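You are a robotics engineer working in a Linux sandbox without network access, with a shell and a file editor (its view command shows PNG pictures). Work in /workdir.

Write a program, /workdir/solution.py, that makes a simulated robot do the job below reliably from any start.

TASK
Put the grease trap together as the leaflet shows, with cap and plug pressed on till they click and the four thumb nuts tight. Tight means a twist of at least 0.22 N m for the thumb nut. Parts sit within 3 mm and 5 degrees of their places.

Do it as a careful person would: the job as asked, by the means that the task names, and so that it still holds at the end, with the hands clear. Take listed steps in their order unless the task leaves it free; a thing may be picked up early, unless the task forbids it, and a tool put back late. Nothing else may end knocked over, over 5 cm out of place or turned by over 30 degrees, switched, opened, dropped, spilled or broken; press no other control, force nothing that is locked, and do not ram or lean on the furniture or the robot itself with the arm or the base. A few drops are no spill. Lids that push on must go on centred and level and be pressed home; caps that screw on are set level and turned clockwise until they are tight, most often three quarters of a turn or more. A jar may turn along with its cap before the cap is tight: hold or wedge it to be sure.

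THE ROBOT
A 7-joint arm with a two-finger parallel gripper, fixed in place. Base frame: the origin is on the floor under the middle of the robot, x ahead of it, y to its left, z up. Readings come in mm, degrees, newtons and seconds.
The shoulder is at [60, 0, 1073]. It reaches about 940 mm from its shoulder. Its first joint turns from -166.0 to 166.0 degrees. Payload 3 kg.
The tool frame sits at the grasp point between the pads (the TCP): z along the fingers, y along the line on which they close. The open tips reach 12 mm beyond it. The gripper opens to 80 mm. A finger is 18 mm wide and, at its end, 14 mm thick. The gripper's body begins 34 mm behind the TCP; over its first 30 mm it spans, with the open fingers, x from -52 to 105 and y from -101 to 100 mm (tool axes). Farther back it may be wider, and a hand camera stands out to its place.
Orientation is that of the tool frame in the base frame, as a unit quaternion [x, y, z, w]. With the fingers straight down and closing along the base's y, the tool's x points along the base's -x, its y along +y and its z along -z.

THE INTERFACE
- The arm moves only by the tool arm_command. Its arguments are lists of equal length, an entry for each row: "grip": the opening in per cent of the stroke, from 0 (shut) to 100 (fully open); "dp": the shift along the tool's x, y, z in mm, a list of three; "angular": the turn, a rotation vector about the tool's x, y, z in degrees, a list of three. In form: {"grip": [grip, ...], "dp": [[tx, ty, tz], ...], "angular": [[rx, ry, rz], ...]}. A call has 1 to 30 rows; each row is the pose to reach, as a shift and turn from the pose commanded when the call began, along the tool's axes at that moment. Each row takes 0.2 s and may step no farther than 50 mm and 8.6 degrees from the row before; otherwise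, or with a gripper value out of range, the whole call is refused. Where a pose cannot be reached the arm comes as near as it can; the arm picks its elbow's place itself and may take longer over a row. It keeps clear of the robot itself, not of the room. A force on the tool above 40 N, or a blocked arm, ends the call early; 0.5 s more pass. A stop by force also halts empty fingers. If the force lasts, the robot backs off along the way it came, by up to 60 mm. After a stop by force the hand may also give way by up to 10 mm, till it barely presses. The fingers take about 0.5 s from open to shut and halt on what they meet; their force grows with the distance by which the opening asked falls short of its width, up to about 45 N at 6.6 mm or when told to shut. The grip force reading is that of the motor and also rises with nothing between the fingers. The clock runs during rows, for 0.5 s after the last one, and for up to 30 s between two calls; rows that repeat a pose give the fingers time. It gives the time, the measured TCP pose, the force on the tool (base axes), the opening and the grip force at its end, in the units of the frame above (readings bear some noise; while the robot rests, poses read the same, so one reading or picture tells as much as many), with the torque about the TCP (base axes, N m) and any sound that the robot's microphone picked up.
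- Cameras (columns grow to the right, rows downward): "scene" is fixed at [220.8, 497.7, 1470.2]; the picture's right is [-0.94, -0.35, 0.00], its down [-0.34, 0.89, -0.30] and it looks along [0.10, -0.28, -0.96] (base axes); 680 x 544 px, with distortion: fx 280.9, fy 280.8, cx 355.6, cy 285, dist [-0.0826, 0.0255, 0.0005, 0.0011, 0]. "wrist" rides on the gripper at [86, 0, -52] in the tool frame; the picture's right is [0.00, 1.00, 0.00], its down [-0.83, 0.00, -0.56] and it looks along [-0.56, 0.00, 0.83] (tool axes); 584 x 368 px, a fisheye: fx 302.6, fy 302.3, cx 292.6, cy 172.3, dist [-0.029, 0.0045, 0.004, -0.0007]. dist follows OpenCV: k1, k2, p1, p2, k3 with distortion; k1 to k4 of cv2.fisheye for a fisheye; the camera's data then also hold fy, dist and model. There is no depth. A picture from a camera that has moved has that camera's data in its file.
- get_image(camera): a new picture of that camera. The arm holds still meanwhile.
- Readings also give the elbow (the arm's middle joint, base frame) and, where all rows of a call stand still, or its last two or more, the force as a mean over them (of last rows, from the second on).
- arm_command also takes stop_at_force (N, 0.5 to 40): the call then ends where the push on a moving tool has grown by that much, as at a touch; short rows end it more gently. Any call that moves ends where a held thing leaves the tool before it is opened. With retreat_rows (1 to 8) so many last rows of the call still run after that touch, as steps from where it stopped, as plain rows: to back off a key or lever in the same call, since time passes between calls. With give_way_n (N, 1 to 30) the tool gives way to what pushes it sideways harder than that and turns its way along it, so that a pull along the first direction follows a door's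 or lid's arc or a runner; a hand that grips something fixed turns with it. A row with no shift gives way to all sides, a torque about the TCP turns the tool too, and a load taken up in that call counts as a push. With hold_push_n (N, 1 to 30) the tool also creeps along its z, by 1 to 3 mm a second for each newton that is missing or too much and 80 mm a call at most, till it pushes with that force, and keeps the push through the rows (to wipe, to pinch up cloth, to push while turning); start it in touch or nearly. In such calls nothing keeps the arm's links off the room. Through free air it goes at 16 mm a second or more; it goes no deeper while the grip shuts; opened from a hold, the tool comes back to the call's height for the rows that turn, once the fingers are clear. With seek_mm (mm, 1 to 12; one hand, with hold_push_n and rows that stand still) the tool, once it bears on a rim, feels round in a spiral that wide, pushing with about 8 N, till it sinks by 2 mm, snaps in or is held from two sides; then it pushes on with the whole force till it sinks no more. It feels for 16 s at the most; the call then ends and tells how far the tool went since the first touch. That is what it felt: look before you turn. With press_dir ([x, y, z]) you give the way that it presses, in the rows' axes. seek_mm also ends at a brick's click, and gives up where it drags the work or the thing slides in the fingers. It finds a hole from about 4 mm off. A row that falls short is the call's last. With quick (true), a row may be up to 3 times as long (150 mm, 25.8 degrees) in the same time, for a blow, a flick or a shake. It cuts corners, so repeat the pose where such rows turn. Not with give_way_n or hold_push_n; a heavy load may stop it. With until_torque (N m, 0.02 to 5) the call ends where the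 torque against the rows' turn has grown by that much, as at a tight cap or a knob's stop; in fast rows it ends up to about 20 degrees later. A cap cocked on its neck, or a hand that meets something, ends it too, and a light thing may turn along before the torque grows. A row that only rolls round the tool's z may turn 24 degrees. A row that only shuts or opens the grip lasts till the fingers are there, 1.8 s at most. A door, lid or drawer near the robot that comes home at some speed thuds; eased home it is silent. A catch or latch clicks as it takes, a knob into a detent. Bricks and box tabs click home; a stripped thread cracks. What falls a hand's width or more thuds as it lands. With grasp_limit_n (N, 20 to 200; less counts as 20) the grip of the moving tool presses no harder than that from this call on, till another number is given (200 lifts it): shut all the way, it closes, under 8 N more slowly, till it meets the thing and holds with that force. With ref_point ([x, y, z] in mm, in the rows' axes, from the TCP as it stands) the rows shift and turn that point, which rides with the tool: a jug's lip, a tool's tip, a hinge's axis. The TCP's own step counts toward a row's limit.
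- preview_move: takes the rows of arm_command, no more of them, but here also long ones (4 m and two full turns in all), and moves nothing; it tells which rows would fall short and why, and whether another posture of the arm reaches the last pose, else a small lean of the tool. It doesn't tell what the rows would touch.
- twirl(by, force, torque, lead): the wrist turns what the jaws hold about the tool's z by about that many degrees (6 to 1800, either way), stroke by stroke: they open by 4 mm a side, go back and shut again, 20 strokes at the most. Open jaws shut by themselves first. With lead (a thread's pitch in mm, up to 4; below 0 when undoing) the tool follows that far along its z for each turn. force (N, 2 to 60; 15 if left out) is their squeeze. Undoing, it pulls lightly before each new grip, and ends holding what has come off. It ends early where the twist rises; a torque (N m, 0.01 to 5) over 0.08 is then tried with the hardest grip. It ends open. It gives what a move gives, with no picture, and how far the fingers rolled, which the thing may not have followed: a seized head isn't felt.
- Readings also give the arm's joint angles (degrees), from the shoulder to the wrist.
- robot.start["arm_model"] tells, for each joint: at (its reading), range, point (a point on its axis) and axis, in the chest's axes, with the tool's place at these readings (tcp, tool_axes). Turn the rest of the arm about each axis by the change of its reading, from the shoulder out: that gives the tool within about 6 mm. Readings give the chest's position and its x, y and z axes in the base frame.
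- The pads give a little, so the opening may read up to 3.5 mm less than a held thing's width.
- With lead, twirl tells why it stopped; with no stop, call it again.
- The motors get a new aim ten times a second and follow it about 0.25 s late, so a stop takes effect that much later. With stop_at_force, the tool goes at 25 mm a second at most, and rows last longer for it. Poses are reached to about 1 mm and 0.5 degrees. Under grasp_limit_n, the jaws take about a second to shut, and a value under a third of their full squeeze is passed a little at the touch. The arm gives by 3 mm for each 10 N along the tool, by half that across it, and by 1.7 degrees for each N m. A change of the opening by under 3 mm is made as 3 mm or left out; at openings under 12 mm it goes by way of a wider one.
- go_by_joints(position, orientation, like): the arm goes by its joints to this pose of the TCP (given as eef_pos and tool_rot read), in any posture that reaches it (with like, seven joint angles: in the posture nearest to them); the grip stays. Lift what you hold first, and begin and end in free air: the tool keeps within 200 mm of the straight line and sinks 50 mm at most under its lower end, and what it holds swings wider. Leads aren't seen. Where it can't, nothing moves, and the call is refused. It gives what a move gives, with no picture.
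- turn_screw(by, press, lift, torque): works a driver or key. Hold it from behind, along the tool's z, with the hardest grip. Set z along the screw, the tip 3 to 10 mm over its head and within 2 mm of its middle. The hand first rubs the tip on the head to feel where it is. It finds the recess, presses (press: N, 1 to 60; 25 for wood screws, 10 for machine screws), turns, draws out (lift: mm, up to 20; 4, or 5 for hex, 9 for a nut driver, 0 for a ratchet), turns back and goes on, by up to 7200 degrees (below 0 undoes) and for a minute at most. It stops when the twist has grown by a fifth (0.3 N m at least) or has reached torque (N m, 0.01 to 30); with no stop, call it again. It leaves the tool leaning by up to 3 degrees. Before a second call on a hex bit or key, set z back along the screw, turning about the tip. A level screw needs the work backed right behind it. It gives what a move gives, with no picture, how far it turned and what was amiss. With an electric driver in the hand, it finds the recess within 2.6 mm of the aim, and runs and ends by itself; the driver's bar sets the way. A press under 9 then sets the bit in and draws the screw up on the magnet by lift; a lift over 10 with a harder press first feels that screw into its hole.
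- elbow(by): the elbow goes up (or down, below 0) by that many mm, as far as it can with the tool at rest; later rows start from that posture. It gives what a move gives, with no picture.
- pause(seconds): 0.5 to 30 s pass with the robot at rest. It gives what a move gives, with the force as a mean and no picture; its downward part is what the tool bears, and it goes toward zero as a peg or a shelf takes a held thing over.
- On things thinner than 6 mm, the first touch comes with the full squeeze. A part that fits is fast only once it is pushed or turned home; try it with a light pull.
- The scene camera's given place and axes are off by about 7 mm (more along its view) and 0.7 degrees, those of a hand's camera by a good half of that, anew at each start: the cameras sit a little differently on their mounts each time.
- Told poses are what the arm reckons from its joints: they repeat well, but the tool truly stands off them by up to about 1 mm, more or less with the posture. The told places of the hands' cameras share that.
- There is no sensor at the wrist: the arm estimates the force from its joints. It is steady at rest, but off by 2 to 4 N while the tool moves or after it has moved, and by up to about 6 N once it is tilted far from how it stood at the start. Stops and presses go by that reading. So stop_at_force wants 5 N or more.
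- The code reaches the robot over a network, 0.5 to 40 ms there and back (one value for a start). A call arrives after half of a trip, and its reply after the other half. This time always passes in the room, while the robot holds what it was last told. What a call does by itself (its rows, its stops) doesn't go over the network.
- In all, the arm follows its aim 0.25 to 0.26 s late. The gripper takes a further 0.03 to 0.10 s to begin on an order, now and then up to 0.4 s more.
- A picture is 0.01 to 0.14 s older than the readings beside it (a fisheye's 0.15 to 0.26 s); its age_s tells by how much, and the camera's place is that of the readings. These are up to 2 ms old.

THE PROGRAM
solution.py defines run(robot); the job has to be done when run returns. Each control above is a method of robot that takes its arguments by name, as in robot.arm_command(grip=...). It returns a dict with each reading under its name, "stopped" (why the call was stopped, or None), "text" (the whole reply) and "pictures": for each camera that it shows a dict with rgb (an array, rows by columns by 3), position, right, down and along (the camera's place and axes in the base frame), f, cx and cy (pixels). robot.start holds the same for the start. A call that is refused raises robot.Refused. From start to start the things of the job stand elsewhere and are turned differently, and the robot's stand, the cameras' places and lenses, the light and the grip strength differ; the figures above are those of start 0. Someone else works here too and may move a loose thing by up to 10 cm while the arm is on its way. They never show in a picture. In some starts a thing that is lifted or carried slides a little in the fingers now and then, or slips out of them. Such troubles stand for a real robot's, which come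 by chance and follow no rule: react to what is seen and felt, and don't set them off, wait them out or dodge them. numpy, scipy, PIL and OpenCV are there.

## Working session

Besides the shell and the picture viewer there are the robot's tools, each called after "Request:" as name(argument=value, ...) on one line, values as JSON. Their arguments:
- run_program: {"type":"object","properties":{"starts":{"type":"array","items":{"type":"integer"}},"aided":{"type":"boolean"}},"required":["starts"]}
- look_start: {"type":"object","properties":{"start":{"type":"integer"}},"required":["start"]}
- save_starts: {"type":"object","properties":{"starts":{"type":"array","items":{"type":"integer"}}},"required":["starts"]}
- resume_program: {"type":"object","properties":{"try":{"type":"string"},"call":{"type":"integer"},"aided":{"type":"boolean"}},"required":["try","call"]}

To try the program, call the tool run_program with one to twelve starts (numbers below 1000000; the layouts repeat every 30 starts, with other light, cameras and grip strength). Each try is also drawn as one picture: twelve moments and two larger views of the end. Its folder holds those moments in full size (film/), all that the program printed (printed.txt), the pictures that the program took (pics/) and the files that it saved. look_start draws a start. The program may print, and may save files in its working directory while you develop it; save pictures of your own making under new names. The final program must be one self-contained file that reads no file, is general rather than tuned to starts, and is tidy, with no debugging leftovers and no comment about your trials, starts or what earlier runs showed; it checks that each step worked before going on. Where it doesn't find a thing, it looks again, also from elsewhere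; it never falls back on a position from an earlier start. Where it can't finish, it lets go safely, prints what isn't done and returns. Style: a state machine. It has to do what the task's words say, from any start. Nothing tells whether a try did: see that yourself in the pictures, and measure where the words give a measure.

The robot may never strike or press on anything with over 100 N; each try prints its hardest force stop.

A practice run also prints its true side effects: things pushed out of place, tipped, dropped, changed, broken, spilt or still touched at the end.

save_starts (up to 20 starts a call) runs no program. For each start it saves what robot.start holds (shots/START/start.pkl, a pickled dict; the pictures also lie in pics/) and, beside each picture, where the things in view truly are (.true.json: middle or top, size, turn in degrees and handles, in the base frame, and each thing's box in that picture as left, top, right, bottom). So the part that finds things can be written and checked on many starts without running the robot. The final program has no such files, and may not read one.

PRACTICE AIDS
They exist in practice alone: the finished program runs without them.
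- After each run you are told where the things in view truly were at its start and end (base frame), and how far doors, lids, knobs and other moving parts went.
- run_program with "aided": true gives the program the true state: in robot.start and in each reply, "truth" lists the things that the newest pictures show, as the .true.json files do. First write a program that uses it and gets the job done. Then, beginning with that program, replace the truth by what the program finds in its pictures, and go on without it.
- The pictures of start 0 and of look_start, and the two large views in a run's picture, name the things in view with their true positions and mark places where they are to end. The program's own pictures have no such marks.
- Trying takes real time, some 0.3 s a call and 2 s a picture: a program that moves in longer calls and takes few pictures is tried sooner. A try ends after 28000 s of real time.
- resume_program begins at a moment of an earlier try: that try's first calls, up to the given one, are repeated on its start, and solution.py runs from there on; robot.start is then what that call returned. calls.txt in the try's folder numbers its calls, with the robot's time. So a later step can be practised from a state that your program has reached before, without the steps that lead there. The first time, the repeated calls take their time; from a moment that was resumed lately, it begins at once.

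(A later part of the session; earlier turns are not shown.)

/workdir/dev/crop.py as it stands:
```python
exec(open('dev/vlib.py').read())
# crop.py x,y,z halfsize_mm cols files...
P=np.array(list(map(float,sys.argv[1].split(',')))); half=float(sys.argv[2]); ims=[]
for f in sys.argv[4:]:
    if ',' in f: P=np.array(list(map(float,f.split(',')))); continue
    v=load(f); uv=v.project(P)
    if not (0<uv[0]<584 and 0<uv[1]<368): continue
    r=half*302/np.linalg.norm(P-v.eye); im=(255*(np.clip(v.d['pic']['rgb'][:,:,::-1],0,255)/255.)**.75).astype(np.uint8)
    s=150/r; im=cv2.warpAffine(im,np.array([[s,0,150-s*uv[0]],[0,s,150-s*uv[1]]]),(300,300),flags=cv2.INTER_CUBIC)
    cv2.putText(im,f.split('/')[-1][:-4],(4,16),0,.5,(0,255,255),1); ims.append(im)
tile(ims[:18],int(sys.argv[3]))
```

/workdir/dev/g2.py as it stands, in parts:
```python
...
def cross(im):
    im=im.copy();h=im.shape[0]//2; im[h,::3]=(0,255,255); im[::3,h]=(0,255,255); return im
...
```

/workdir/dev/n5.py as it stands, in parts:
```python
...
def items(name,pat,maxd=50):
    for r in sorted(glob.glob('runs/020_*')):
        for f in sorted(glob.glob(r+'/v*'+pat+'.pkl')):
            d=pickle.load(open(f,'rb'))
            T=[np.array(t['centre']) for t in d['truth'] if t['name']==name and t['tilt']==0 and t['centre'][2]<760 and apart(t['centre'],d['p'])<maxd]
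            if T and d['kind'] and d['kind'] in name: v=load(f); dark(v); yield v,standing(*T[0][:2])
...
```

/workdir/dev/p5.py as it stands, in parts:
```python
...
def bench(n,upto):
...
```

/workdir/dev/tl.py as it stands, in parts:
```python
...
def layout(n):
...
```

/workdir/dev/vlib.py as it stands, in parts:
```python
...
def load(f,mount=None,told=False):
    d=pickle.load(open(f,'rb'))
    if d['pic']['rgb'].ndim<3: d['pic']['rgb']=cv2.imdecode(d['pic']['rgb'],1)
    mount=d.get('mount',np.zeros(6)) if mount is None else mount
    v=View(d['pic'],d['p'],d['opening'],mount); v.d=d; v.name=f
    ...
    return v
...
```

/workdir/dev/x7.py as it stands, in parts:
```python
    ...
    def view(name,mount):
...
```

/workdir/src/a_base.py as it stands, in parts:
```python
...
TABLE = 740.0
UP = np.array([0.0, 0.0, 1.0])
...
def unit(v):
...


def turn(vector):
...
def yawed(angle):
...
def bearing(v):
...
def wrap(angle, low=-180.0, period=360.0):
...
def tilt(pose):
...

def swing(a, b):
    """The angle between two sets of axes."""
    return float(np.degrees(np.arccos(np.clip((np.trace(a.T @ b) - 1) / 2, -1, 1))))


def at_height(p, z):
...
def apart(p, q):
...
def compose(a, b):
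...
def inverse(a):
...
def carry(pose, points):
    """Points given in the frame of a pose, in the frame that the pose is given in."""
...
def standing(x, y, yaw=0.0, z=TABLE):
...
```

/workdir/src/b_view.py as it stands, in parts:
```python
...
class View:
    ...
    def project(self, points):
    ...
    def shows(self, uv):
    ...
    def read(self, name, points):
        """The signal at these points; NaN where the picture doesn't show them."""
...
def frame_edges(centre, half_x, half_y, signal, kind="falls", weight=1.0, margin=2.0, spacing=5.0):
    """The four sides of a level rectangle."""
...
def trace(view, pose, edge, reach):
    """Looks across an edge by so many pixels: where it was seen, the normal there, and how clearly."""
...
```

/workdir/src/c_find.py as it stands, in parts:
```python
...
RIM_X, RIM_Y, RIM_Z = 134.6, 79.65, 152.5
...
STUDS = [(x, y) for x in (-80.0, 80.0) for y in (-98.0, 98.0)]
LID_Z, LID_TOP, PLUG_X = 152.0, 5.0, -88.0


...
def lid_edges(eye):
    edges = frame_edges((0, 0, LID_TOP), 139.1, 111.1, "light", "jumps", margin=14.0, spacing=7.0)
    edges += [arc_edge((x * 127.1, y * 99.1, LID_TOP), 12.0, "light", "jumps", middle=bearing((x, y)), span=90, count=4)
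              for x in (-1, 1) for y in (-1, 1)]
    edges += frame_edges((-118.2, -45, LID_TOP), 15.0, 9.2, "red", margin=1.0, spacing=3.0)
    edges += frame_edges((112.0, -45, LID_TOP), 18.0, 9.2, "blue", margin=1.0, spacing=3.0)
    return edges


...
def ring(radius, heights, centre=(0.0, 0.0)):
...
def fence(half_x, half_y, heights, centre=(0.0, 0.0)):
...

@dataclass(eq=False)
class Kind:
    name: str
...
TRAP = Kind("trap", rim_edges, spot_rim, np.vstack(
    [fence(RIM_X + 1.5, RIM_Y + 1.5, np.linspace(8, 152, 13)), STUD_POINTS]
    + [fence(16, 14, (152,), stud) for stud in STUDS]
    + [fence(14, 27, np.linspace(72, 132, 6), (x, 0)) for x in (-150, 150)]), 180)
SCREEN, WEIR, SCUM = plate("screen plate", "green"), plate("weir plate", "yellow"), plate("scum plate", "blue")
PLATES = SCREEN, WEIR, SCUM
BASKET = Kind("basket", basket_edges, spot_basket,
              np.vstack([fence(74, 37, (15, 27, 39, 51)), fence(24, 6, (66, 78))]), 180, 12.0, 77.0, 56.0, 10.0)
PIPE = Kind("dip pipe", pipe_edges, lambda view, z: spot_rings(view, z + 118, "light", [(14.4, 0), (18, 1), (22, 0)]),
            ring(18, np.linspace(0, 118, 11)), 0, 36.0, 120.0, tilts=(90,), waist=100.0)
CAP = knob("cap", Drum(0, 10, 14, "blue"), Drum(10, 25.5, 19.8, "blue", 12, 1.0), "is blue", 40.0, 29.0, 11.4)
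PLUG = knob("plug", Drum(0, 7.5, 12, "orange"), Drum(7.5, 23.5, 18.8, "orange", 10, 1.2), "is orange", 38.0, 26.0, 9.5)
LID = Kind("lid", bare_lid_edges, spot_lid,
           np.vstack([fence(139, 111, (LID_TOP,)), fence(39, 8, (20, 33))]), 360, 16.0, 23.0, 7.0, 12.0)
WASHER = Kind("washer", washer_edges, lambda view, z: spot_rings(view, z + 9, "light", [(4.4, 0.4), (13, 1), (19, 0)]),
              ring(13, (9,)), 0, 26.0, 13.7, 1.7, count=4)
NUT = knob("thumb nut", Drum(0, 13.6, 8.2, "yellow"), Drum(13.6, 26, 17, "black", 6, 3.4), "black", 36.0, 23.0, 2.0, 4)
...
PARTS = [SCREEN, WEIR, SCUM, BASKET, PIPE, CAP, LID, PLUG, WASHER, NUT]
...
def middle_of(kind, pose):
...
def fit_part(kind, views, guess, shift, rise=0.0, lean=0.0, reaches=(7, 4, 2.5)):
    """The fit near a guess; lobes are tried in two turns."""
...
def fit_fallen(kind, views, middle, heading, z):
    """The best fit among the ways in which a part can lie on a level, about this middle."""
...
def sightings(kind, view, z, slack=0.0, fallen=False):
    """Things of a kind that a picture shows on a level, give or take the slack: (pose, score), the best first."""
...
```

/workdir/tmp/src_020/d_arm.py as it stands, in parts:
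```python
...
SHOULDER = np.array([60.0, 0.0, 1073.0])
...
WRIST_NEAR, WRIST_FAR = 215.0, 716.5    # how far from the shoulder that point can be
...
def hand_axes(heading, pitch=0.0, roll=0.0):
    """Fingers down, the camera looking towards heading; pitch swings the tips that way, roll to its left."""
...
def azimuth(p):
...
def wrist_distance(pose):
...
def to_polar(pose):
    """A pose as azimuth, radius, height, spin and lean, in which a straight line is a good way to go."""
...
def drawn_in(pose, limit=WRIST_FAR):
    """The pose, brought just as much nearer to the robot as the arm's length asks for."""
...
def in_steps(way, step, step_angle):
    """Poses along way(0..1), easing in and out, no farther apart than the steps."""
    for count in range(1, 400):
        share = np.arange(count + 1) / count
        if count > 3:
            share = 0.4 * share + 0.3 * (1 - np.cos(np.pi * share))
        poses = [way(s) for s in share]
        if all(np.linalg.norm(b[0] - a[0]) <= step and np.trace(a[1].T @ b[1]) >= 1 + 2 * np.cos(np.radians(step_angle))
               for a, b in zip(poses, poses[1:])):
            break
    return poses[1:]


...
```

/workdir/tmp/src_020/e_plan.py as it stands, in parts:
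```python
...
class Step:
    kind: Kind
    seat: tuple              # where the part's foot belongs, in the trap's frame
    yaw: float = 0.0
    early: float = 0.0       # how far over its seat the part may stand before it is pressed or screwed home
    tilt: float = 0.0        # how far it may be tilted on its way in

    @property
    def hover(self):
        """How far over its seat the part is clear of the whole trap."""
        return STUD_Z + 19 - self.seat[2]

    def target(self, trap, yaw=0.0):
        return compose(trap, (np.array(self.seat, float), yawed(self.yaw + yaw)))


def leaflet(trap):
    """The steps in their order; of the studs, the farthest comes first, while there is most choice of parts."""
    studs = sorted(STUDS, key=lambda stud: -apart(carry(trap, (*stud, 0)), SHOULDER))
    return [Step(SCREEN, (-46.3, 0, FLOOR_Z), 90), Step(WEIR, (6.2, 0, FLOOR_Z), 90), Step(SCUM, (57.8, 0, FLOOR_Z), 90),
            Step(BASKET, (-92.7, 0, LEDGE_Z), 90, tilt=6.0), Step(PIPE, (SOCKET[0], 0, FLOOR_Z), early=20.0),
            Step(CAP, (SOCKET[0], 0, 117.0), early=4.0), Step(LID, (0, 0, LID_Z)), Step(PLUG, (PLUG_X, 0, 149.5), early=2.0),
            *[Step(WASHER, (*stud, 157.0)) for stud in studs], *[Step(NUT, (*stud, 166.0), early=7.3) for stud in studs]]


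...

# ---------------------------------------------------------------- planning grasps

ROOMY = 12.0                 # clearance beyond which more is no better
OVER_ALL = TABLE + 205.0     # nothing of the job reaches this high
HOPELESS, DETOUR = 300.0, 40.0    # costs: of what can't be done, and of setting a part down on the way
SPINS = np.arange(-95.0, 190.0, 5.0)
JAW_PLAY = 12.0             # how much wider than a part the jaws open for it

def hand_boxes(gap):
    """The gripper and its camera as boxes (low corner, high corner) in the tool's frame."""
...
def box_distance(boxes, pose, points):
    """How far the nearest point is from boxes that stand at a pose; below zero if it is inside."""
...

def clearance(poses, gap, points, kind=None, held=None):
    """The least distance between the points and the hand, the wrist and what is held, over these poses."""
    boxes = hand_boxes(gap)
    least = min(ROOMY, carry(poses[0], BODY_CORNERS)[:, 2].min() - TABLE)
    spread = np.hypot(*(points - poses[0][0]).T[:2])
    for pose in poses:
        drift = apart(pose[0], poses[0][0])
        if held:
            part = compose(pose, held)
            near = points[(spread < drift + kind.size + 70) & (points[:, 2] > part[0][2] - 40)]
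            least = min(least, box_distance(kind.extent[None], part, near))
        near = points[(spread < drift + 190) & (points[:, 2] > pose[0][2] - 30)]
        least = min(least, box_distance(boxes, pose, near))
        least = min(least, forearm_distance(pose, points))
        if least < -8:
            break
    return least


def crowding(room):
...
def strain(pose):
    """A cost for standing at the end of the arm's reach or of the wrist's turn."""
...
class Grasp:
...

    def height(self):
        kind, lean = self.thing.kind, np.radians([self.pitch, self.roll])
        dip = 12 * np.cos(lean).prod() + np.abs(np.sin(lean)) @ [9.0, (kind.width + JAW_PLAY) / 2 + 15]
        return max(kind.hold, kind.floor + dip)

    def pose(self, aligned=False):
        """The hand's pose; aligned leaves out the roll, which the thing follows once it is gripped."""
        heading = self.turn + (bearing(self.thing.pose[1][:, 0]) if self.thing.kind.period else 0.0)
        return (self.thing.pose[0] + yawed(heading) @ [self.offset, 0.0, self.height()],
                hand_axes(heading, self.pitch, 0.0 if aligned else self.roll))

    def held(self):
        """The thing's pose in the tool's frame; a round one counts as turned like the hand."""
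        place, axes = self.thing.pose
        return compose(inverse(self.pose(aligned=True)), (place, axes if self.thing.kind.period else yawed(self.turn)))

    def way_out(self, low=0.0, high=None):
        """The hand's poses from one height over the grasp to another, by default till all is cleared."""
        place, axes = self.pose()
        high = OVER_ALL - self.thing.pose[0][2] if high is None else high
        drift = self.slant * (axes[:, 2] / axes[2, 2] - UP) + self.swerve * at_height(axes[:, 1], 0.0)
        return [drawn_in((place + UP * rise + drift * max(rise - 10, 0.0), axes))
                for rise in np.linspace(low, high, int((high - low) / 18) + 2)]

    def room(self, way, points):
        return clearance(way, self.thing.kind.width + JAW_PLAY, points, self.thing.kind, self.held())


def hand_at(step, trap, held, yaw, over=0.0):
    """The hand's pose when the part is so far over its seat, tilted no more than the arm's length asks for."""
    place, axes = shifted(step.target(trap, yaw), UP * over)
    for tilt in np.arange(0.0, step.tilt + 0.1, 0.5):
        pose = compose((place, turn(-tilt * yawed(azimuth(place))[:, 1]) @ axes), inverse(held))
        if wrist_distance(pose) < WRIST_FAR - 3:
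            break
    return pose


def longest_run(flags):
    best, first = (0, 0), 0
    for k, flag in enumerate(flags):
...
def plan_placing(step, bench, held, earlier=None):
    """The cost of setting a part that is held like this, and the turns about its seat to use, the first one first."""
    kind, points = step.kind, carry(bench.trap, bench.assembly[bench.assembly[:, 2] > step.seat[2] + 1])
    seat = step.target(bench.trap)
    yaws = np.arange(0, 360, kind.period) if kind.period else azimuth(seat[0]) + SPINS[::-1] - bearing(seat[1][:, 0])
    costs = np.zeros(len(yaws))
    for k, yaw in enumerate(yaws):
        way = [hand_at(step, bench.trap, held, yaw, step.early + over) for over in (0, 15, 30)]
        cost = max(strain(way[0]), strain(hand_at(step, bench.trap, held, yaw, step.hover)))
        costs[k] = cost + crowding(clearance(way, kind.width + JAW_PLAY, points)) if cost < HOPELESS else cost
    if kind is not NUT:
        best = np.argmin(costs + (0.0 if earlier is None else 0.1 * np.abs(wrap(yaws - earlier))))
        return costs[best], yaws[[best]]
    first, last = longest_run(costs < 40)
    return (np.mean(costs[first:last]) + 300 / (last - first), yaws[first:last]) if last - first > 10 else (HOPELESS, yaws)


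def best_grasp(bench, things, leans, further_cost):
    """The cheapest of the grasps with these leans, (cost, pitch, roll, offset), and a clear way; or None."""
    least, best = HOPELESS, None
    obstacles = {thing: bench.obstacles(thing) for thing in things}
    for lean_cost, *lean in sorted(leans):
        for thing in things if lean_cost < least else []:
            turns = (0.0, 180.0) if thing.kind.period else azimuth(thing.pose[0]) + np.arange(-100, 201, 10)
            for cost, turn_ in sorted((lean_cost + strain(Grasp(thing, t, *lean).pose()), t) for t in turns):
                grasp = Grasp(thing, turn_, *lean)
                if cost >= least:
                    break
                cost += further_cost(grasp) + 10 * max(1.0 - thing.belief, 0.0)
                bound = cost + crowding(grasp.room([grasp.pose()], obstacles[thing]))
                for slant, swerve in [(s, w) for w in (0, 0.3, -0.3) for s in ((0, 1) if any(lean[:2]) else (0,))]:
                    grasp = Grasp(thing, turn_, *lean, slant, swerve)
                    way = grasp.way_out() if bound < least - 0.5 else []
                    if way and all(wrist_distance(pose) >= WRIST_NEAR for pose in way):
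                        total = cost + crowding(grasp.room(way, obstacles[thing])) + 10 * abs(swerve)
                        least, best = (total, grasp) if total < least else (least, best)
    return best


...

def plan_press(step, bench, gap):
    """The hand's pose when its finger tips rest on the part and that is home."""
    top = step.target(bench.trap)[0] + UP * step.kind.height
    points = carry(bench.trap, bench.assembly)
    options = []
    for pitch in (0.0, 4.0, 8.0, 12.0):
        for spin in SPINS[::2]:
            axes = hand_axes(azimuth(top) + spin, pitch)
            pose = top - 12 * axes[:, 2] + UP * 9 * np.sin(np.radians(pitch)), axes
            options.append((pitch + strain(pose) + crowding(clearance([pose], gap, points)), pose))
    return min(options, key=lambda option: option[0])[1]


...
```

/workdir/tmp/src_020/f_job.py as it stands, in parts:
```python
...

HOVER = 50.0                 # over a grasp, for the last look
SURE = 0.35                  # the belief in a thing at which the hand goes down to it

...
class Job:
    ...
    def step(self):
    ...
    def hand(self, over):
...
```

```bash
cd /workdir && cat > dev/f3.py <<'E'
exec(open('dev/vlib.py').read())
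N={k.name:k for k in PLATES}
for r in sorted(glob.glob('runs/020_*')):
    F=sorted(glob.glob(r+'/v*'))
    out=[]
    for i,f in enumerate(F[:30]):
        if 'approach' not in f: continue
        a=load(f)
        if a.d['kind'] not in N: continue
        k=N[a.d['kind']]; b=load(F[i-1]); t=[t for t in a.d['truth']+b.d['truth'] if t['name']==k.name][0]
        T=standing(*t['centre'][:2],t['yaw'],k.foot)
        f1=fit_part(k,[b],T,6.0); f2=fit_part(k,[a],f1.pose,5.0); f3=fit_part(k,[a,b],f1.pose,5.0)
        out.append(' | '.join('%4.1f %4.1f s%.2f'%(*carry(inverse(T),x.pose[0])[:2],x.support) for x in (f1,f2,f3)))
    print(r[-8:],'   ||   '.join(out[:3]))
E
python3 dev/f3.py
```

```text
start100  2.9  0.2 s0.87 |  2.7 -0.6 s0.71 |  2.3 -0.6 s0.79   ||    3.2  0.3 s1.00 |  3.4 -0.2 s0.93 |  3.2 -0.2 s0.96   ||    2.8 -0.1 s1.00 |  0.7  0.0 s1.00 |  2.7 -0.0 s0.81
start105  0.3 -0.1 s0.95 |  0.2 -0.2 s0.71 |  0.2 -0.2 s0.81   ||    0.1  0.2 s1.00 | -0.8 -0.4 s1.00 | -0.3 -0.3 s0.94   ||    0.6  0.0 s1.00 | -2.4  0.0 s0.63 |  0.6  0.0 s0.84
start110 -0.0  0.6 s0.73 | -0.1  0.6 s0.74 | -0.0  0.6 s0.73   ||   -0.1  0.9 s1.00 |  0.0  0.5 s1.00 | -0.0  0.6 s1.00   ||   -0.1  0.6 s1.00 | -1.3  0.4 s0.76 | -0.2  0.5 s0.89
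start112 -0.6  0.4 s0.73 | -0.4 -0.1 s0.79 | -0.4  0.1 s0.72   ||   -0.0  0.9 s1.00 |  0.1  0.3 s0.90 |  0.1  0.4 s0.93   ||   -0.4  0.8 s1.00 |  0.0  0.1 s0.85 | -0.2  0.2 s0.87
start115 -0.4  0.1 s0.98 | -1.1 -0.2 s0.87 | -0.8 -0.1 s0.91   ||    0.8  0.3 s1.00 | -0.6 -0.6 s0.95 | -0.0 -0.6 s0.94   ||    1.3  0.9 s1.00 |  0.1  0.8 s0.94 |  1.2  0.8 s0.94
start117  1.6  1.6 s0.73 |  2.2  0.9 s0.87 |  2.2  1.0 s0.78   ||    1.0  1.3 s1.00 |  1.3  0.7 s0.96 |  1.3  0.8 s0.98   ||    1.8  1.5 s1.00 |  1.1  0.8 s0.81 |  1.3  0.9 s0.87
start118 -0.1  0.0 s0.73 | -0.7 -0.7 s0.93 | -0.3 -0.6 s0.80   ||   -0.6  0.4 s1.00 | -0.2  0.2 s1.00 | -0.3  0.2 s0.99   ||    0.0  0.0 s0.00 |  0.0  0.0 s0.00 |  0.0  0.0 s0.00
_start90  0.4 -0.3 s0.91 | -0.5 -0.6 s0.82 |  0.4 -0.5 s0.84   ||   -0.2  0.3 s1.00 | -0.8 -0.2 s0.92 | -0.5 -0.1 s0.96   ||    0.2 -0.7 s1.00 | -0.3 -1.0 s0.89 |  0.1 -1.0 s0.89
_start91 -0.1  0.4 s0.76 |  0.6  0.5 s0.87 |  0.4  0.4 s0.83   ||    0.5  0.2 s1.00 |  1.0  0.1 s0.98 |  0.9  0.1 s1.00   ||    0.5  0.8 s1.00 | -0.2  0.9 s0.93 |  0.1  0.9 s0.89
_start92 -0.1  0.3 s0.73 |  0.6 -0.3 s0.78 |  0.6 -0.2 s0.74   ||   -0.7  0.3 s1.00 | -0.4 -0.1 s1.00 | -0.5 -0.1 s1.00   ||    0.5  0.1 s1.00 |  0.5 -0.2 s0.80 |  0.5 -0.1 s0.89
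_start93 -0.7 -0.2 s0.73 | -1.0 -0.9 s0.99 | -0.5 -0.8 s0.81   ||   -0.4 -0.7 s1.00 | -0.7 -0.7 s0.98 | -0.3 -0.7 s0.96   ||   -0.9 -0.1 s1.00 | -0.2 -0.4 s0.86 | -0.8 -0.4 s0.90
_start94  0.2  0.1 s0.89 | -0.5  0.7 s0.99 | -0.5  0.6 s0.91   ||    0.0  0.2 s1.00 | -0.4  1.1 s1.00 |  0.1  1.0 s0.96   ||    0.4 -0.0 s1.00 |  1.1  0.3 s0.91 |  0.8  0.3 s0.91
```

```bash
cd /workdir && python3 dev/crop.py 699,142,744 60 4 runs/020_start110/v025_find.pkl 393,376,744 runs/020_start117/v031_find.pkl 172,581,753 runs/020_start118/v051_find.pkl 157,522,753 runs/020_start91/v025_find.pkl; grep -h "fit calibrate" runs/020_start100/printed.txt runs/020_start117/printed.txt runs/020_start105/printed.txt; grep -A1 "v0\(09\|1[012]\)_calib" runs/020_start100/printed.txt | cut -c1-120
```

```text
      fit calibrate [ 0.6 -3.7  0.   0.   0.   0.5] sup 0.83 shown 0.90 [0.25, 0.99, 4.19, -0.3, 0.18, 0.19]
      fit calibrate [-0.1  0.   0.   0.   0.   0.1] sup 0.86 shown 0.92 [-0.27, 0.92, 4.24, -0.32, 0.3, 0.13]
      fit calibrate [-0.5 -0.6  0.   0.   0.  -0. ] sup 0.80 shown 0.89 [0.05, -2.69, 9.81, 0.19, 0.14, -0.25]
      fit calibrate [-0.1  0.   0.   0.   0.  -0. ] sup 0.83 shown 0.91 [-0.1, -2.78, 9.83, 0.16, 0.17, -0.2]
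      fit calibrate [ 0.5 -3.3  0.   0.   0.   0.1] sup 0.84 shown 0.89 [-2.91, 2.65, 4.08, 0.16, 0.38, 0.14]
      fit calibrate [-0.   0.   0.   0.   0.   0.1] sup 0.87 shown 0.91 [-3.05, 2.62, 4.05, 0.15, 0.41, 0.11]
    look v009_calibrate [ 505.1  554.5 1060.3] spin -95 err [0.5 0.  0.3] q3 0.3
    look v010_calibrate [ 506.6  469.2 1059.8] spin -0 err [-0.1 -0.4 -0.2] q3 11.5
    look v011_calibrate [548.3 512.7 964.9] spin -0 err [ 0.2 -0.4 -0.1] q3 10.6
      fit calibrate [ 0.6 -3.7  0.   0.   0.   0.5] sup 0.83 shown 0.90 [0.25, 0.99, 4.19, -0.3, 0.18, 0.19]
```

View /workdir/tmp/a.png

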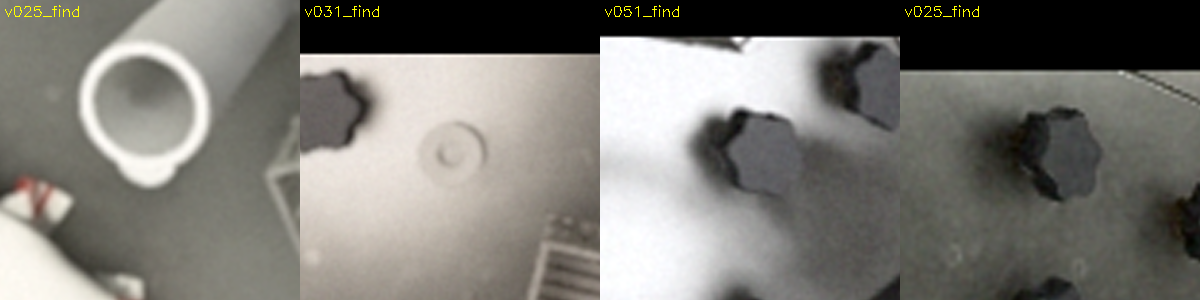

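```bash
cd /workdir && python3 - <<'E'
p='src/c_find.py'; s=open(p).read()
s=s.replace("ring(13, (9,)), 0, 26.0","ring(13, (0, 9)), 0, 26.0")
s=s.replace("LID_Z, LID_TOP, PLUG_X = 152.0, 5.0, -88.0","LID_Z, LID_TOP, PLUG_X = 152.0, 5.0, -88.0\nLID_X, LID_Y, ON_LID = 139.1, 111.1, TABLE + LID_Z + LID_TOP")
s=s.replace("frame_edges((0, 0, LID_TOP), 139.1, 111.1,","frame_edges((0, 0, LID_TOP), LID_X, LID_Y,").replace("fence(139, 111, (LID_TOP,))","fence(LID_X, LID_Y, (LID_TOP,))")
open(p,'w').write(s)

p='src/d_arm.py'; s=open(p).read()
s=s.replace('''        if all(np.linalg.norm(b[0] - a[0]) <= step and np.trace(a[1].T @ b[1]) >= 1 + 2 * np.cos(np.radians(step_angle))
               for a, b in zip(poses, poses[1:])):''','''        if all(np.linalg.norm(b[0] - a[0]) <= step and angle_between(a, b) <= step_angle for a, b in zip(poses, poses[1:])):''')
open(p,'w').write(s)
p='src/a_base.py'; s=open(p).read()
s=s.replace('''def swing(a, b):
    """The angle between two sets of axes."""
    return float(np.degrees(np.arccos(np.clip((np.trace(a.T @ b) - 1) / 2, -1, 1))))''','''def angle_between(a, b):
    return float(np.degrees(np.arccos(np.clip((np.trace(a[1].T @ b[1]) - 1) / 2, -1, 1))))''')
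open(p,'w').write(s)

p='src/e_plan.py'; s=open(p).read()
s=s.replace('''    tilt: float = 0.0        # how far it may be tilted on its way in
''','''    lean: float = 0.0        # how far it may be tilted on its way in
    route: tuple = ()        # if the part only serves to tow another: the places that its foot goes through
''')
s=s.replace("90, tilt=6.0)","90, lean=6.0)").replace("117.0), early=4.0)","117.5), early=3.0)").replace("149.5), early=2.0)","151.3), early=1.2)")
s=s.replace('''    for tilt in np.arange(0.0, step.tilt + 0.1, 0.5):
        pose = compose((place, turn(-tilt *''','''    for lean in np.arange(0.0, step.lean + 0.1, 0.5):
        pose = compose((place, turn(-lean *''')
a=s.index("@dataclass(eq=False)\nclass Thing"); b=s.index("# ---------------------------------------------------------------- planning grasps")
s=s[:a]+'''SURE = 0.35                  # the belief at which a thing counts as found


@dataclass(eq=False)
class Thing:
    kind: Kind
    pose: tuple
    belief: float = 0.0      # grows with each sighting, fades when it should have been seen
    distance: float = 1e4    # from the camera when its pose was measured
    visits: int = 0
    failed: list = field(default_factory=list)    # the hand's poses in grasps that came to nothing

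    @property
    def middle(self):
        return middle_of(self.kind, self.pose)

    @property
    def fallen(self):
        return tilt(self.pose) > 25

    @property
    def level(self):
        """The height of what it rests on."""
        return (ON_LID if self.middle[2] > ON_LID else TABLE) if self.fallen else self.pose[0][2]

    def covers(self, points):
        return np.all(np.abs(carry(inverse(self.pose), points)[..., :2]) < self.kind.extent[1, :2] + 1, axis=-1)

    def confirm(self, views):
        """Measures its pose, upright or not, in pictures from several sides; False if they don't show it."""
        kind = self.kind
        fit = fit_part(kind, views, standing(*self.middle[:2], z=self.level) if self.fallen else self.pose, 6.0)
        if kind.tilts and fit.support < 0.85:
            other = fit_fallen(kind, views, self.middle, bearing(self.pose[1][:, 2]), self.level)
            fit = other if tilt(other.pose) > 25 and other.support > max(fit.support + 0.08, 0.6) else fit
        self.visits += 1
        if fit.support < 0.5 or fit.shown < 0.3:
            self.belief *= 0.2
            return False
        self.pose, self.belief, self.distance = fit.pose, 1.5, 400.0
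        return True


@dataclass
class Bench:
    trap: tuple = None
    things: list = field(default_factory=list)
    done: list = field(default_factory=list)      # the steps whose parts are fitted
    astray: set = field(default_factory=set)      # the kinds that may have fallen over, or onto the lid
    vacant: list = field(default_factory=list)    # things as they stood before they were taken

    def wanted(self, kind):
        return kind.count - sum(step.kind is kind for step in self.done)

    def ranked(self, kind):
        return sorted((thing for thing in self.things if thing.kind is kind), key=lambda thing: -thing.belief)

    def found(self, kind):
        return [thing for thing in self.ranked(kind)[:self.wanted(kind)] if thing.belief > SURE]

    def assembly(self):
        return np.vstack([carry(self.trap, TRAP.body), *(carry(step.target(self.trap), step.kind.body) for step in self.done)])

    def obstacles(self, but=None):
        """Points on all that is in the way, or in the way of taking this thing."""
        loose = [carry(thing.pose, thing.kind.body) for kind in PARTS for thing in self.found(kind) if thing is not but]
        rack = [carry(thing.pose, RACK) for thing in self.vacant + self.things if thing.kind in PLATES and thing.belief > SURE]
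        points = np.vstack([self.assembly(), *loose, *([] if but and but.kind in PLATES else rack)])
        return points[(points[:, 2] > but.level + 1) & ~but.covers(points)] if but in self.things else points

    def hides(self, eye, point):
        """Whether the trap stands between the eye and a point on the bench."""
        heights = np.linspace(point[2], max(ON_LID, point[2]), 8)[:, None]
        sight = carry(inverse(self.trap), point + (eye - point) * (heights - point[2]) / (eye[2] - point[2]))
        return bool(np.all(np.abs(sight[1:, :2]) < (RIM_X + 10, RIM_Y + 10), axis=1).any()
                    or not self.wanted(LID) and np.all(np.abs(sight[-1, :2]) < (LID_X + 10, LID_Y + 10)))

    def in_sight(self, view, thing):
        top = thing.middle + UP * thing.kind.height / 2
        way, length = unit(top - view.eye), np.linalg.norm(top - view.eye)
        if way[2] > -0.6 or not view.shows(view.project(carry(thing.pose, thing.kind.body))).all():
            return False
        offset = self.obstacles(thing) - view.eye
        return not np.any((offset @ way < length) & (np.linalg.norm(np.cross(offset, way), axis=1) < 20))

    def possible(self, thing):
        """Whether a loose thing can be where it seems to be."""
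        offset = np.abs(carry(inverse(self.trap), thing.middle)[:2])
        if thing.level > ON_LID - 5:
            seats = [step.target(self.trap)[0] for step in self.done if step.kind is thing.kind]
            return np.all(offset < (LID_X, LID_Y)) and all(apart(seat, thing.middle) > 15 for seat in seats)
        hosts = [host for kind in (LID, BASKET) for host in self.found(kind) if host is not thing]
        return np.any(offset > (RIM_X, RIM_Y)) and not any(host.belief > 1 and host.covers(thing.middle) for host in hosts)

    def note(self, view):
        """Takes in what a picture shows of the parts that are still wanted."""
        for kind in filter(self.wanted, PARTS):
            astray, seen = kind in self.astray, []
            levels = [kind.foot] + [ON_LID] * (astray and not self.wanted(LID))
            for pose, score in [sighting for z in levels for sighting in sightings(kind, view, z, fallen=astray)]:
                new = Thing(kind, pose)
                same = [t for t in self.ranked(kind) if np.linalg.norm(t.middle - new.middle) < max(14, kind.size / 3)]
                thing = same[0] if same else new
                self.things += [] if same else [thing]
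                thing.belief = min(thing.belief + score - 0.25, 1.5)
                distance = np.linalg.norm(pose[0] - view.eye) / score
                if distance < 1.3 * thing.distance:
                    thing.pose, thing.distance = pose, distance
                seen.append(thing)
            for thing in self.ranked(kind):
                if thing not in seen and self.in_sight(view, thing):
                    thing.belief = 0.5 * thing.belief - 0.05
        self.things = [thing for thing in self.things if thing.belief > 0 and self.possible(thing)]

    def taken(self, thing):
        self.things = [other for other in self.things if np.linalg.norm(other.middle - thing.middle) > 20]
        if thing.level == thing.kind.foot and not thing.fallen:
            self.vacant.append(replace(thing))


'''+s[b:]
s=s.replace("def clearance(poses, gap, points, kind=None, held=None):","def clearance(poses, gap, points, kind=None, held=None, floor=TABLE):").replace("BODY_CORNERS)[:, 2].min() - TABLE)","BODY_CORNERS)[:, 2].min() - floor)")
a=s.index("    def height(self):"); b=s.index("def hand_at(")
s=s[:a]+'''    def pose(self, aligned=False):
        """The hand's pose; aligned leaves out the roll, which the thing follows once it is gripped."""
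        thing, kind, lean = self.thing, self.thing.kind, np.radians([self.pitch, self.roll])
        heading = self.turn + (bearing(thing.pose[1][:, 0]) if kind.period else 0.0)
        aim = carry(thing.pose, UP * (kind.waist if thing.fallen else kind.hold)) + yawed(heading)[:, 0] * self.offset
        dip = 12 * np.cos(lean).prod() + np.abs(np.sin(lean)) @ [9.0, (kind.width + JAW_PLAY) / 2 + 15]
        return (at_height(aim, max(aim[2], thing.level + (2.0 if thing.fallen else kind.floor) + dip)),
                hand_axes(heading, self.pitch, 0.0 if aligned else self.roll))

    def held(self):
        """The thing's pose in the tool's frame; a round one that stands upright counts as turned like the hand."""
        place, axes = self.thing.pose
        axes = axes if self.thing.kind.period or self.thing.fallen else yawed(self.turn)
        return compose(inverse(self.pose(aligned=True)), (place, axes))

    def way_out(self, low=0.0, high=None):
        """The hand's poses from one height over the grasp to another, by default till all is cleared."""
        place, axes = self.pose()
        high = max(OVER_ALL - self.thing.level, HOVER) if high is None else high
        drift = self.slant * (axes[:, 2] / axes[2, 2] - UP) + self.swerve * at_height(axes[:, 1], 0.0)
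        return [drawn_in((place + UP * rise + drift * max(rise - 10, 0.0), axes))
                for rise in np.linspace(low, high, int((high - low) / 18) + 2)]

    def room(self, way, points):
        return clearance(way, self.thing.kind.width + JAW_PLAY, points, self.thing.kind, self.held(), self.thing.level)

    def righting(self):
        """The tilt that is left when the hand's pitch has brought the thing nearest to upright, and that pitch."""
        axis = yawed(-self.turn) @ self.thing.pose[1][:, 2]
        upright = self.pitch + np.degrees(np.arctan2(axis[0], axis[2]))
        pitches = range(-56, 47, 2) if self.thing.kind is PIPE else range(-46, 27, 2)
        return min((abs(wrap(upright - pitch)), pitch) for pitch in pitches)


'''+s[b:]
s=s.replace("HOPELESS, DETOUR =","HOVER = 50.0                 # over a grasp, for the last look\nHOPELESS, DETOUR =")
s=s.replace("JAW_PLAY = 12.0             #","JAW_PLAY = 12.0              #")
s=s.replace('''    kind, points = step.kind, carry(bench.trap, bench.assembly[bench.assembly[:, 2] > step.seat[2] + 1])
    seat = step.target(bench.trap)
''','''    kind, seat, points = step.kind, step.target(bench.trap), bench.assembly()
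    points = points[points[:, 2] > seat[0][2] + 1]
''')
a=s.index("def best_grasp("); b=s.index("def plan_press(")
s=s[:a]+'''def turns_for(thing):
    """The headings of the hand that a thing's shape leaves open."""
    if thing.kind.period:
        return 0.0, 180.0
    if thing.fallen and tilt(thing.pose) < 150:
        return bearing(thing.pose[1][:, 2]) + np.array([0.0, 180.0])
    return azimuth(thing.pose[0]) + np.arange(-100, 201, 10)


def best_grasp(bench, things, leans, further_cost):
    """The cheapest of the grasps with these leans, (cost, pitch, roll, offset), and a clear way; or None."""
    least, best = HOPELESS, None
    obstacles = {thing: bench.obstacles(thing) for thing in things}
    for lean_cost, *lean in sorted(leans):
        for thing in things if lean_cost < least else []:
            for cost, turn_ in sorted((lean_cost + strain(Grasp(thing, t, *lean).pose()), t) for t in turns_for(thing)):
                grasp = Grasp(thing, turn_, *lean)
                if cost >= least:
                    break
                cost += further_cost(grasp) + 10 * max(1.0 - thing.belief, 0.0)
                cost += 25 * sum(angle_between(grasp.pose(), pose) < 15 for pose in thing.failed)
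                bound = cost + crowding(grasp.room([grasp.pose()], obstacles[thing])) if cost < least else cost
                for slant, swerve in [(s, w) for w in (0, 0.3, -0.3) for s in ((0, 1) if any(lean[:2]) else (0,))]:
                    grasp = Grasp(thing, turn_, *lean, slant, swerve)
                    way = grasp.way_out() if bound < least - 0.5 else []
                    if way and all(wrist_distance(pose) >= WRIST_NEAR for pose in way):
                        total = cost + crowding(grasp.room(way, obstacles[thing])) + 10 * abs(swerve)
                        least, best = (total, grasp) if total < least else (least, best)
    return best


def plan_grasp(step, bench, things):
    """The best way to take one of these things so that it can be set in its place, if need be by way of the bench."""
    kind, known = step.kind, {}
    if things[0].fallen:
        return plan_righting(bench, things[0])

    def placing_cost(grasp):
        key = grasp.pitch, grasp.roll, grasp.offset, grasp.turn if kind.period else 0
        if key not in known:
            own_room = box_distance(hand_boxes(0)[:2], inverse(grasp.held()), kind.body)
            height = grasp.pose()[0][2] - grasp.thing.level
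            overlap = kind.height + 12 - height - kind.width / 2 * abs(np.sin(np.radians(grasp.roll)))
            askew = grasp.roll and not kind.period
            cost = HOPELESS if askew else plan_placing(step, bench, grasp.held())[0]
            aside = not kind.period and cost > DETOUR
            known[key] = crowding(own_room) + (HOPELESS if grasp.roll and overlap < 5 else DETOUR if aside else cost), aside
        return known[key]

    offsets = np.linspace(-kind.leeway, kind.leeway, 7) if kind.leeway else [0.0]
    leans = [(0.5 * abs(p) + 1.5 * abs(r) + 6 * abs(o) / max(kind.leeway, 1), p, r, o)
             for p in range(-44, 45 if step.route else 29, 4) for r in range(-18, 19, 3) for o in offsets]
    best = best_grasp(bench, [t for t in things if not t.fallen], leans, lambda grasp: placing_cost(grasp)[0])
    return best and replace(best, aside=placing_cost(best)[1])


def plan_righting(bench, thing):
    """The grasp across a fallen part that lets the hand turn it farthest towards upright."""
    ends = [thing]
    if thing.kind is PIPE:
        ends.append(replace(thing, pose=compose(thing.pose, (UP * PIPE.height, turn([0, 180, 0])))))
    leans = [(0.1 * abs(p) + 1.5 * abs(r), p, r, 0.0) for p in range(-46, 27, 4) for r in (0, -6, 6)]
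    best = best_grasp(bench, ends, leans, lambda grasp: grasp.righting()[0] + 0.1 * abs(grasp.righting()[1]))
    return best and replace(best, aside=True)


def narrowness(place, points):
    """A cost for using a place that has come free; those of the large parts lie well within the bench."""
    point = place.pose[0]
    return (crowding(min(np.hypot(*(points - point).T[:2]).min() / 10, ROOMY)) + 6.0 * (place.kind.size < 50)
            + strain((point + UP * 15, hand_axes(azimuth(point)))) / 10)


def plan_set_down(bench, grasp):
    """Where to put down what is held: a round part on the roomiest place that has come free, others where they were."""
    kind, points = grasp.thing.kind, bench.obstacles()
    if kind.period:
        return grasp
    costs = {Thing(kind, standing(*place.pose[0][:2]), 1.0): narrowness(place, points)
             for place in bench.vacant if place.kind not in PLATES}
    pitch = grasp.righting()[1] if grasp.thing.fallen else grasp.pitch
    return best_grasp(bench, list(costs), [(0.0, pitch, 0.0, 0.0)], lambda other: costs[other.thing]) or grasp


def plan_tow(bench, steps):
    """If the hand won't get at a washer behind the trap: it, and the step in which the pipe tows it out."""
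    first = [step.kind for step in steps].index(WASHER)
    later = replace(bench, done=bench.done + steps[:first])
    for washer in [thing for thing in bench.found(WASHER) if apart(thing.middle, SHOULDER) > 760]:
        grasp = plan_grasp(steps[first], later, [washer])
        if grasp and grasp.room(grasp.way_out(), later.obstacles(washer)) > 6:
            continue
        local = inverse(bench.trap)
        start, points = carry(local, washer.pose[0] + UP * 2), replace(bench, done=steps[:first]).obstacles(washer)
        options = []
        for place in [place for place in bench.vacant if place.kind not in PLATES]:
            end = carry(local, place.pose[0] + UP * 2)
            for x in [side * x for side in (-1, 1) for x in range(190, 320, 10)]:
                for y in (start[1], start[1] + np.sign(start[1]) * 20):
                    route = np.array([start, (start[0], y, 2.0), (x, y, 2.0), (x, end[1], 2.0), end])
                    path = carry(bench.trap, np.vstack([np.linspace(a, b, 16) for a, b in zip(route, route[1:])]))
                    room = np.hypot(*(path[:, None] - points).T[:2]).min() - PIPE.width / 2
                    length = np.linalg.norm(np.diff(route, axis=0), axis=1).sum()
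                    options.append((crowding(min(room / 2, ROOMY)) + length / 50 + narrowness(place, points), route))
        if options:
            return washer, Step(PIPE, tuple(start), route=tuple(min(options, key=lambda option: option[0])[1]))
    return None


'''+s[b:]
s=s.replace("    points = carry(bench.trap, bench.assembly)\n    options = []\n    for pitch in (0.0, 4.0","    points = bench.assembly()\n    options = []\n    for pitch in (0.0, 4.0")
open(p,'w').write(s)
p='src/c_find.py'; s=open(p).read()
s=s.replace("PLATES = SCREEN, WEIR, SCUM\n","PLATES = SCREEN, WEIR, SCUM\nRACK = fence(86, 22, (0, 20))    # the share of the plates' stand that is round one plate\n")
open(p,'w').write(s)
E
cat > dev/p1.py <<'E'
exec(open('dev/vlib.py').read()); exec(open('dev/tl.py').read())
NAME={TRAP:'grease trap',SCREEN:'screen plate',WEIR:'weir plate',SCUM:'scum plate',BASKET:'strainer basket',PIPE:'dip pipe',CAP:'pipe cap',PLUG:'sampling plug',LID:'trap lid',WASHER:'nylon washer',NUT:'thumb nut'}
KIND={v:k for k,v in NAME.items()}
def bench_of(n):
    b=Bench()
    for t in layout(n):
        k=KIND[t['name']]; p=standing(*t['centre'][:2],t['yaw']+(90 if k is BASKET else 0),k.foot)
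        if k is TRAP: b.trap=p
        else: b.things.append(Thing(k,p,1.5))
    if n%30==1: b.things.append(Thing(WASHER,standing(515,751),1.5))
    return b
def tell(st,b,g):
    pc,yaws=plan_placing(st,b,g.held())
    room=g.room(g.way_out(),b.obstacles(g.thing)); A=b.assembly()
    room2=clearance([hand_at(st,b.trap,g.held(),yaws[0],st.early+o) for o in (0,15,30)],st.kind.width+12,A[A[:,2]>740+st.seat[2]+1])
    if g.pitch or g.roll or g.offset or min(room,room2)<4:
        return [f'{st.kind.name[:5]}['+(f' p{g.pitch}' if g.pitch else '')+(f' r{g.roll}' if g.roll else '')+(f' o{g.offset:.0f}' if g.offset else '')+f' h{wrap(to_polar(g.pose())[3]):.0f}'*(abs(g.pitch)>16)+(' s' if g.slant else '')+(' w' if g.swerve else '')+(f' c{room:.0f}' if room<8 else '')+(f' C{room2:.0f}' if room2<8 else '')+(f' run{yaws[0]-yaws[-1]:.0f}' if st.kind is NUT else '')+']']*(min(room,room2)<8 or g.roll!=0 or abs(g.pitch)>24)
    return []
if __name__=='__main__':
  for n in (map(int,sys.argv[1:]) if sys.argv[1:] else range(30)):
    b=bench_of(n); out=[]; tt=0; steps=leaflet(b.trap)
    while steps:
        st=steps[0]
        if st.kind is PIPE:
            t0=time.time(); tow=plan_tow(b,steps)
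            if tow:
                g=plan_grasp(tow[1],b,b.found(PIPE)); out+=['TOW',str(np.round(tow[1].route)[:,:2].tolist()),f'{time.time()-t0:.0f}s']+(tell(tow[1],b,g) if g else ['NONE']); tow[0].pose=standing(*carry(b.trap,tow[1].route[-1])[:2])
        steps.pop(0); L=b.found(st.kind)
        if not L: continue
        t0=time.time(); g=plan_grasp(st,b,L); c=0; dt=time.time()-t0; tt=max(tt,dt)
        if g is None: out.append(f'{st.kind.name[:5]} NONE'); b.done.append(st); b.taken(L[0]); continue
        out+=tell(st,b,g)
        b.taken(g.thing)
        if g.aside: d=plan_set_down(b,g); out.append(f'aside{d.thing.pose[0][:2].round()}')
        b.done.append(st)
    print(n,f'{tt:.0f}s',*out,flush=True)
E
(python3 dev/p1.py 1 22 26 4 19 24 0 2 3 5 6 7 8 9 10 > tmp/p1a.txt 2>&1 &  python3 dev/p1.py 11 12 13 14 15 16 17 18 20 21 23 25 27 28 29 > tmp/p1b.txt 2>&1; wait); cat tmp/p1a.txt tmp/p1b.txt
```

```text
Traceback (most recent call last):
  File "/workdir/dev/p1.py", line 32, in <module>
    out+=tell(st,b,g)
         ~~~~^^^^^^^^
  File "/workdir/dev/p1.py", line 17, in tell
    return [f'{st.kind.name[:5]}['+(f' p{g.pitch}' if g.pitch else '')+(f' r{g.roll}' if g.roll else '')+(f' o{g.offset:.0f}' if g.offset else '')+f' h{wrap(to_polar(g.pose())[3]):.0f}'*(abs(g.pitch)>16)+(' s' if g.slant else '')+(' w' if g.swerve else '')+(f' c{room:.0f}' if room<8 else '')+(f' C{room2:.0f}' if room2<8 else '')+(f' run{yaws[0]-yaws[-1]:.0f}' if st.kind is NUT else '')+']']*(min(room,room2)<8 or g.roll!=0 or abs(g.pitch)>24)
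           ~~~~~~~~~~~~~~~~~~~~~~~~~~~~~~~~~~~~~~~~~~~~~~~~~~~~~~~~~~~~~~~~~~~~~~~~~~~~~~~~~~~~~~~~~~~~~~~~~~~~~~~~~~~~~~~~~~~~~~~~~~~~~~~~~~~~~~~~~~~~~~~~~~~~~~~~~~~~~~~~~~~~~~~~~~~~~~~~~~~~~~~~~~~~~~~~~~~~~~~~~~~~~~~~~~~~~~~~~~~~~~~~~~~~~~~~~~~~~~~~~~~~~~~~~~~~~~~~~~~~~~~~~~~~~~~~~~~~~~~~~~~~~~~~~~~~~~~~~~~~~~~~~~~~~~~~~~~~~~~~~~~~~~~~~~~~~~~~~~~~~~~~~~~~~~~~~~~~~~~~~~~~~~~~~~~~~~~~~~~~~~^^~~~~~~~~~~~~~~~~~~~~~~~~~~~~~~~~~~~~~~~~~~~~~~~~~~
TypeError: can't multiply sequence by non-int of type 'numpy.bool'
Traceback (most recent call last):
  File "/workdir/dev/p1.py", line 32, in <module>
    out+=tell(st,b,g)
         ~~~~^^^^^^^^
  File "/workdir/dev/p1.py", line 17, in tell
    return [f'{st.kind.name[:5]}['+(f' p{g.pitch}' if g.pitch else '')+(f' r{g.roll}' if g.roll else '')+(f' o{g.offset:.0f}' if g.offset else '')+f' h{wrap(to_polar(g.pose())[3]):.0f}'*(abs(g.pitch)>16)+(' s' if g.slant else '')+(' w' if g.swerve else '')+(f' c{room:.0f}' if room<8 else '')+(f' C{room2:.0f}' if room2<8 else '')+(f' run{yaws[0]-yaws[-1]:.0f}' if st.kind is NUT else '')+']']*(min(room,room2)<8 or g.roll!=0 or abs(g.pitch)>24)
           ~~~~~~~~~~~~~~~~~~~~~~~~~~~~~~~~~~~~~~~~~~~~~~~~~~~~~~~~~~~~~~~~~~~~~~~~~~~~~~~~~~~~~~~~~~~~~~~~~~~~~~~~~~~~~~~~~~~~~~~~~~~~~~~~~~~~~~~~~~~~~~~~~~~~~~~~~~~~~~~~~~~~~~~~~~~~~~~~~~~~~~~~~~~~~~~~~~~~~~~~~~~~~~~~~~~~~~~~~~~~~~~~~~~~~~~~~~~~~~~~~~~~~~~~~~~~~~~~~~~~~~~~~~~~~~~~~~~~~~~~~~~~~~~~~~~~~~~~~~~~~~~~~~~~~~~~~~~~~~~~~~~~~~~~~~~~~~~~~~~~~~~~~~~~~~~~~~~~~~~~~~~~~~~~~~~~~~~~~~~~~~^^~~~~~~~~~~~~~~~~~~~~~~~~~~~~~~~~~~~~~~~~~~~~~~~~~~
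TypeError: can't multiply sequence by non-int of type 'numpy.bool'
```

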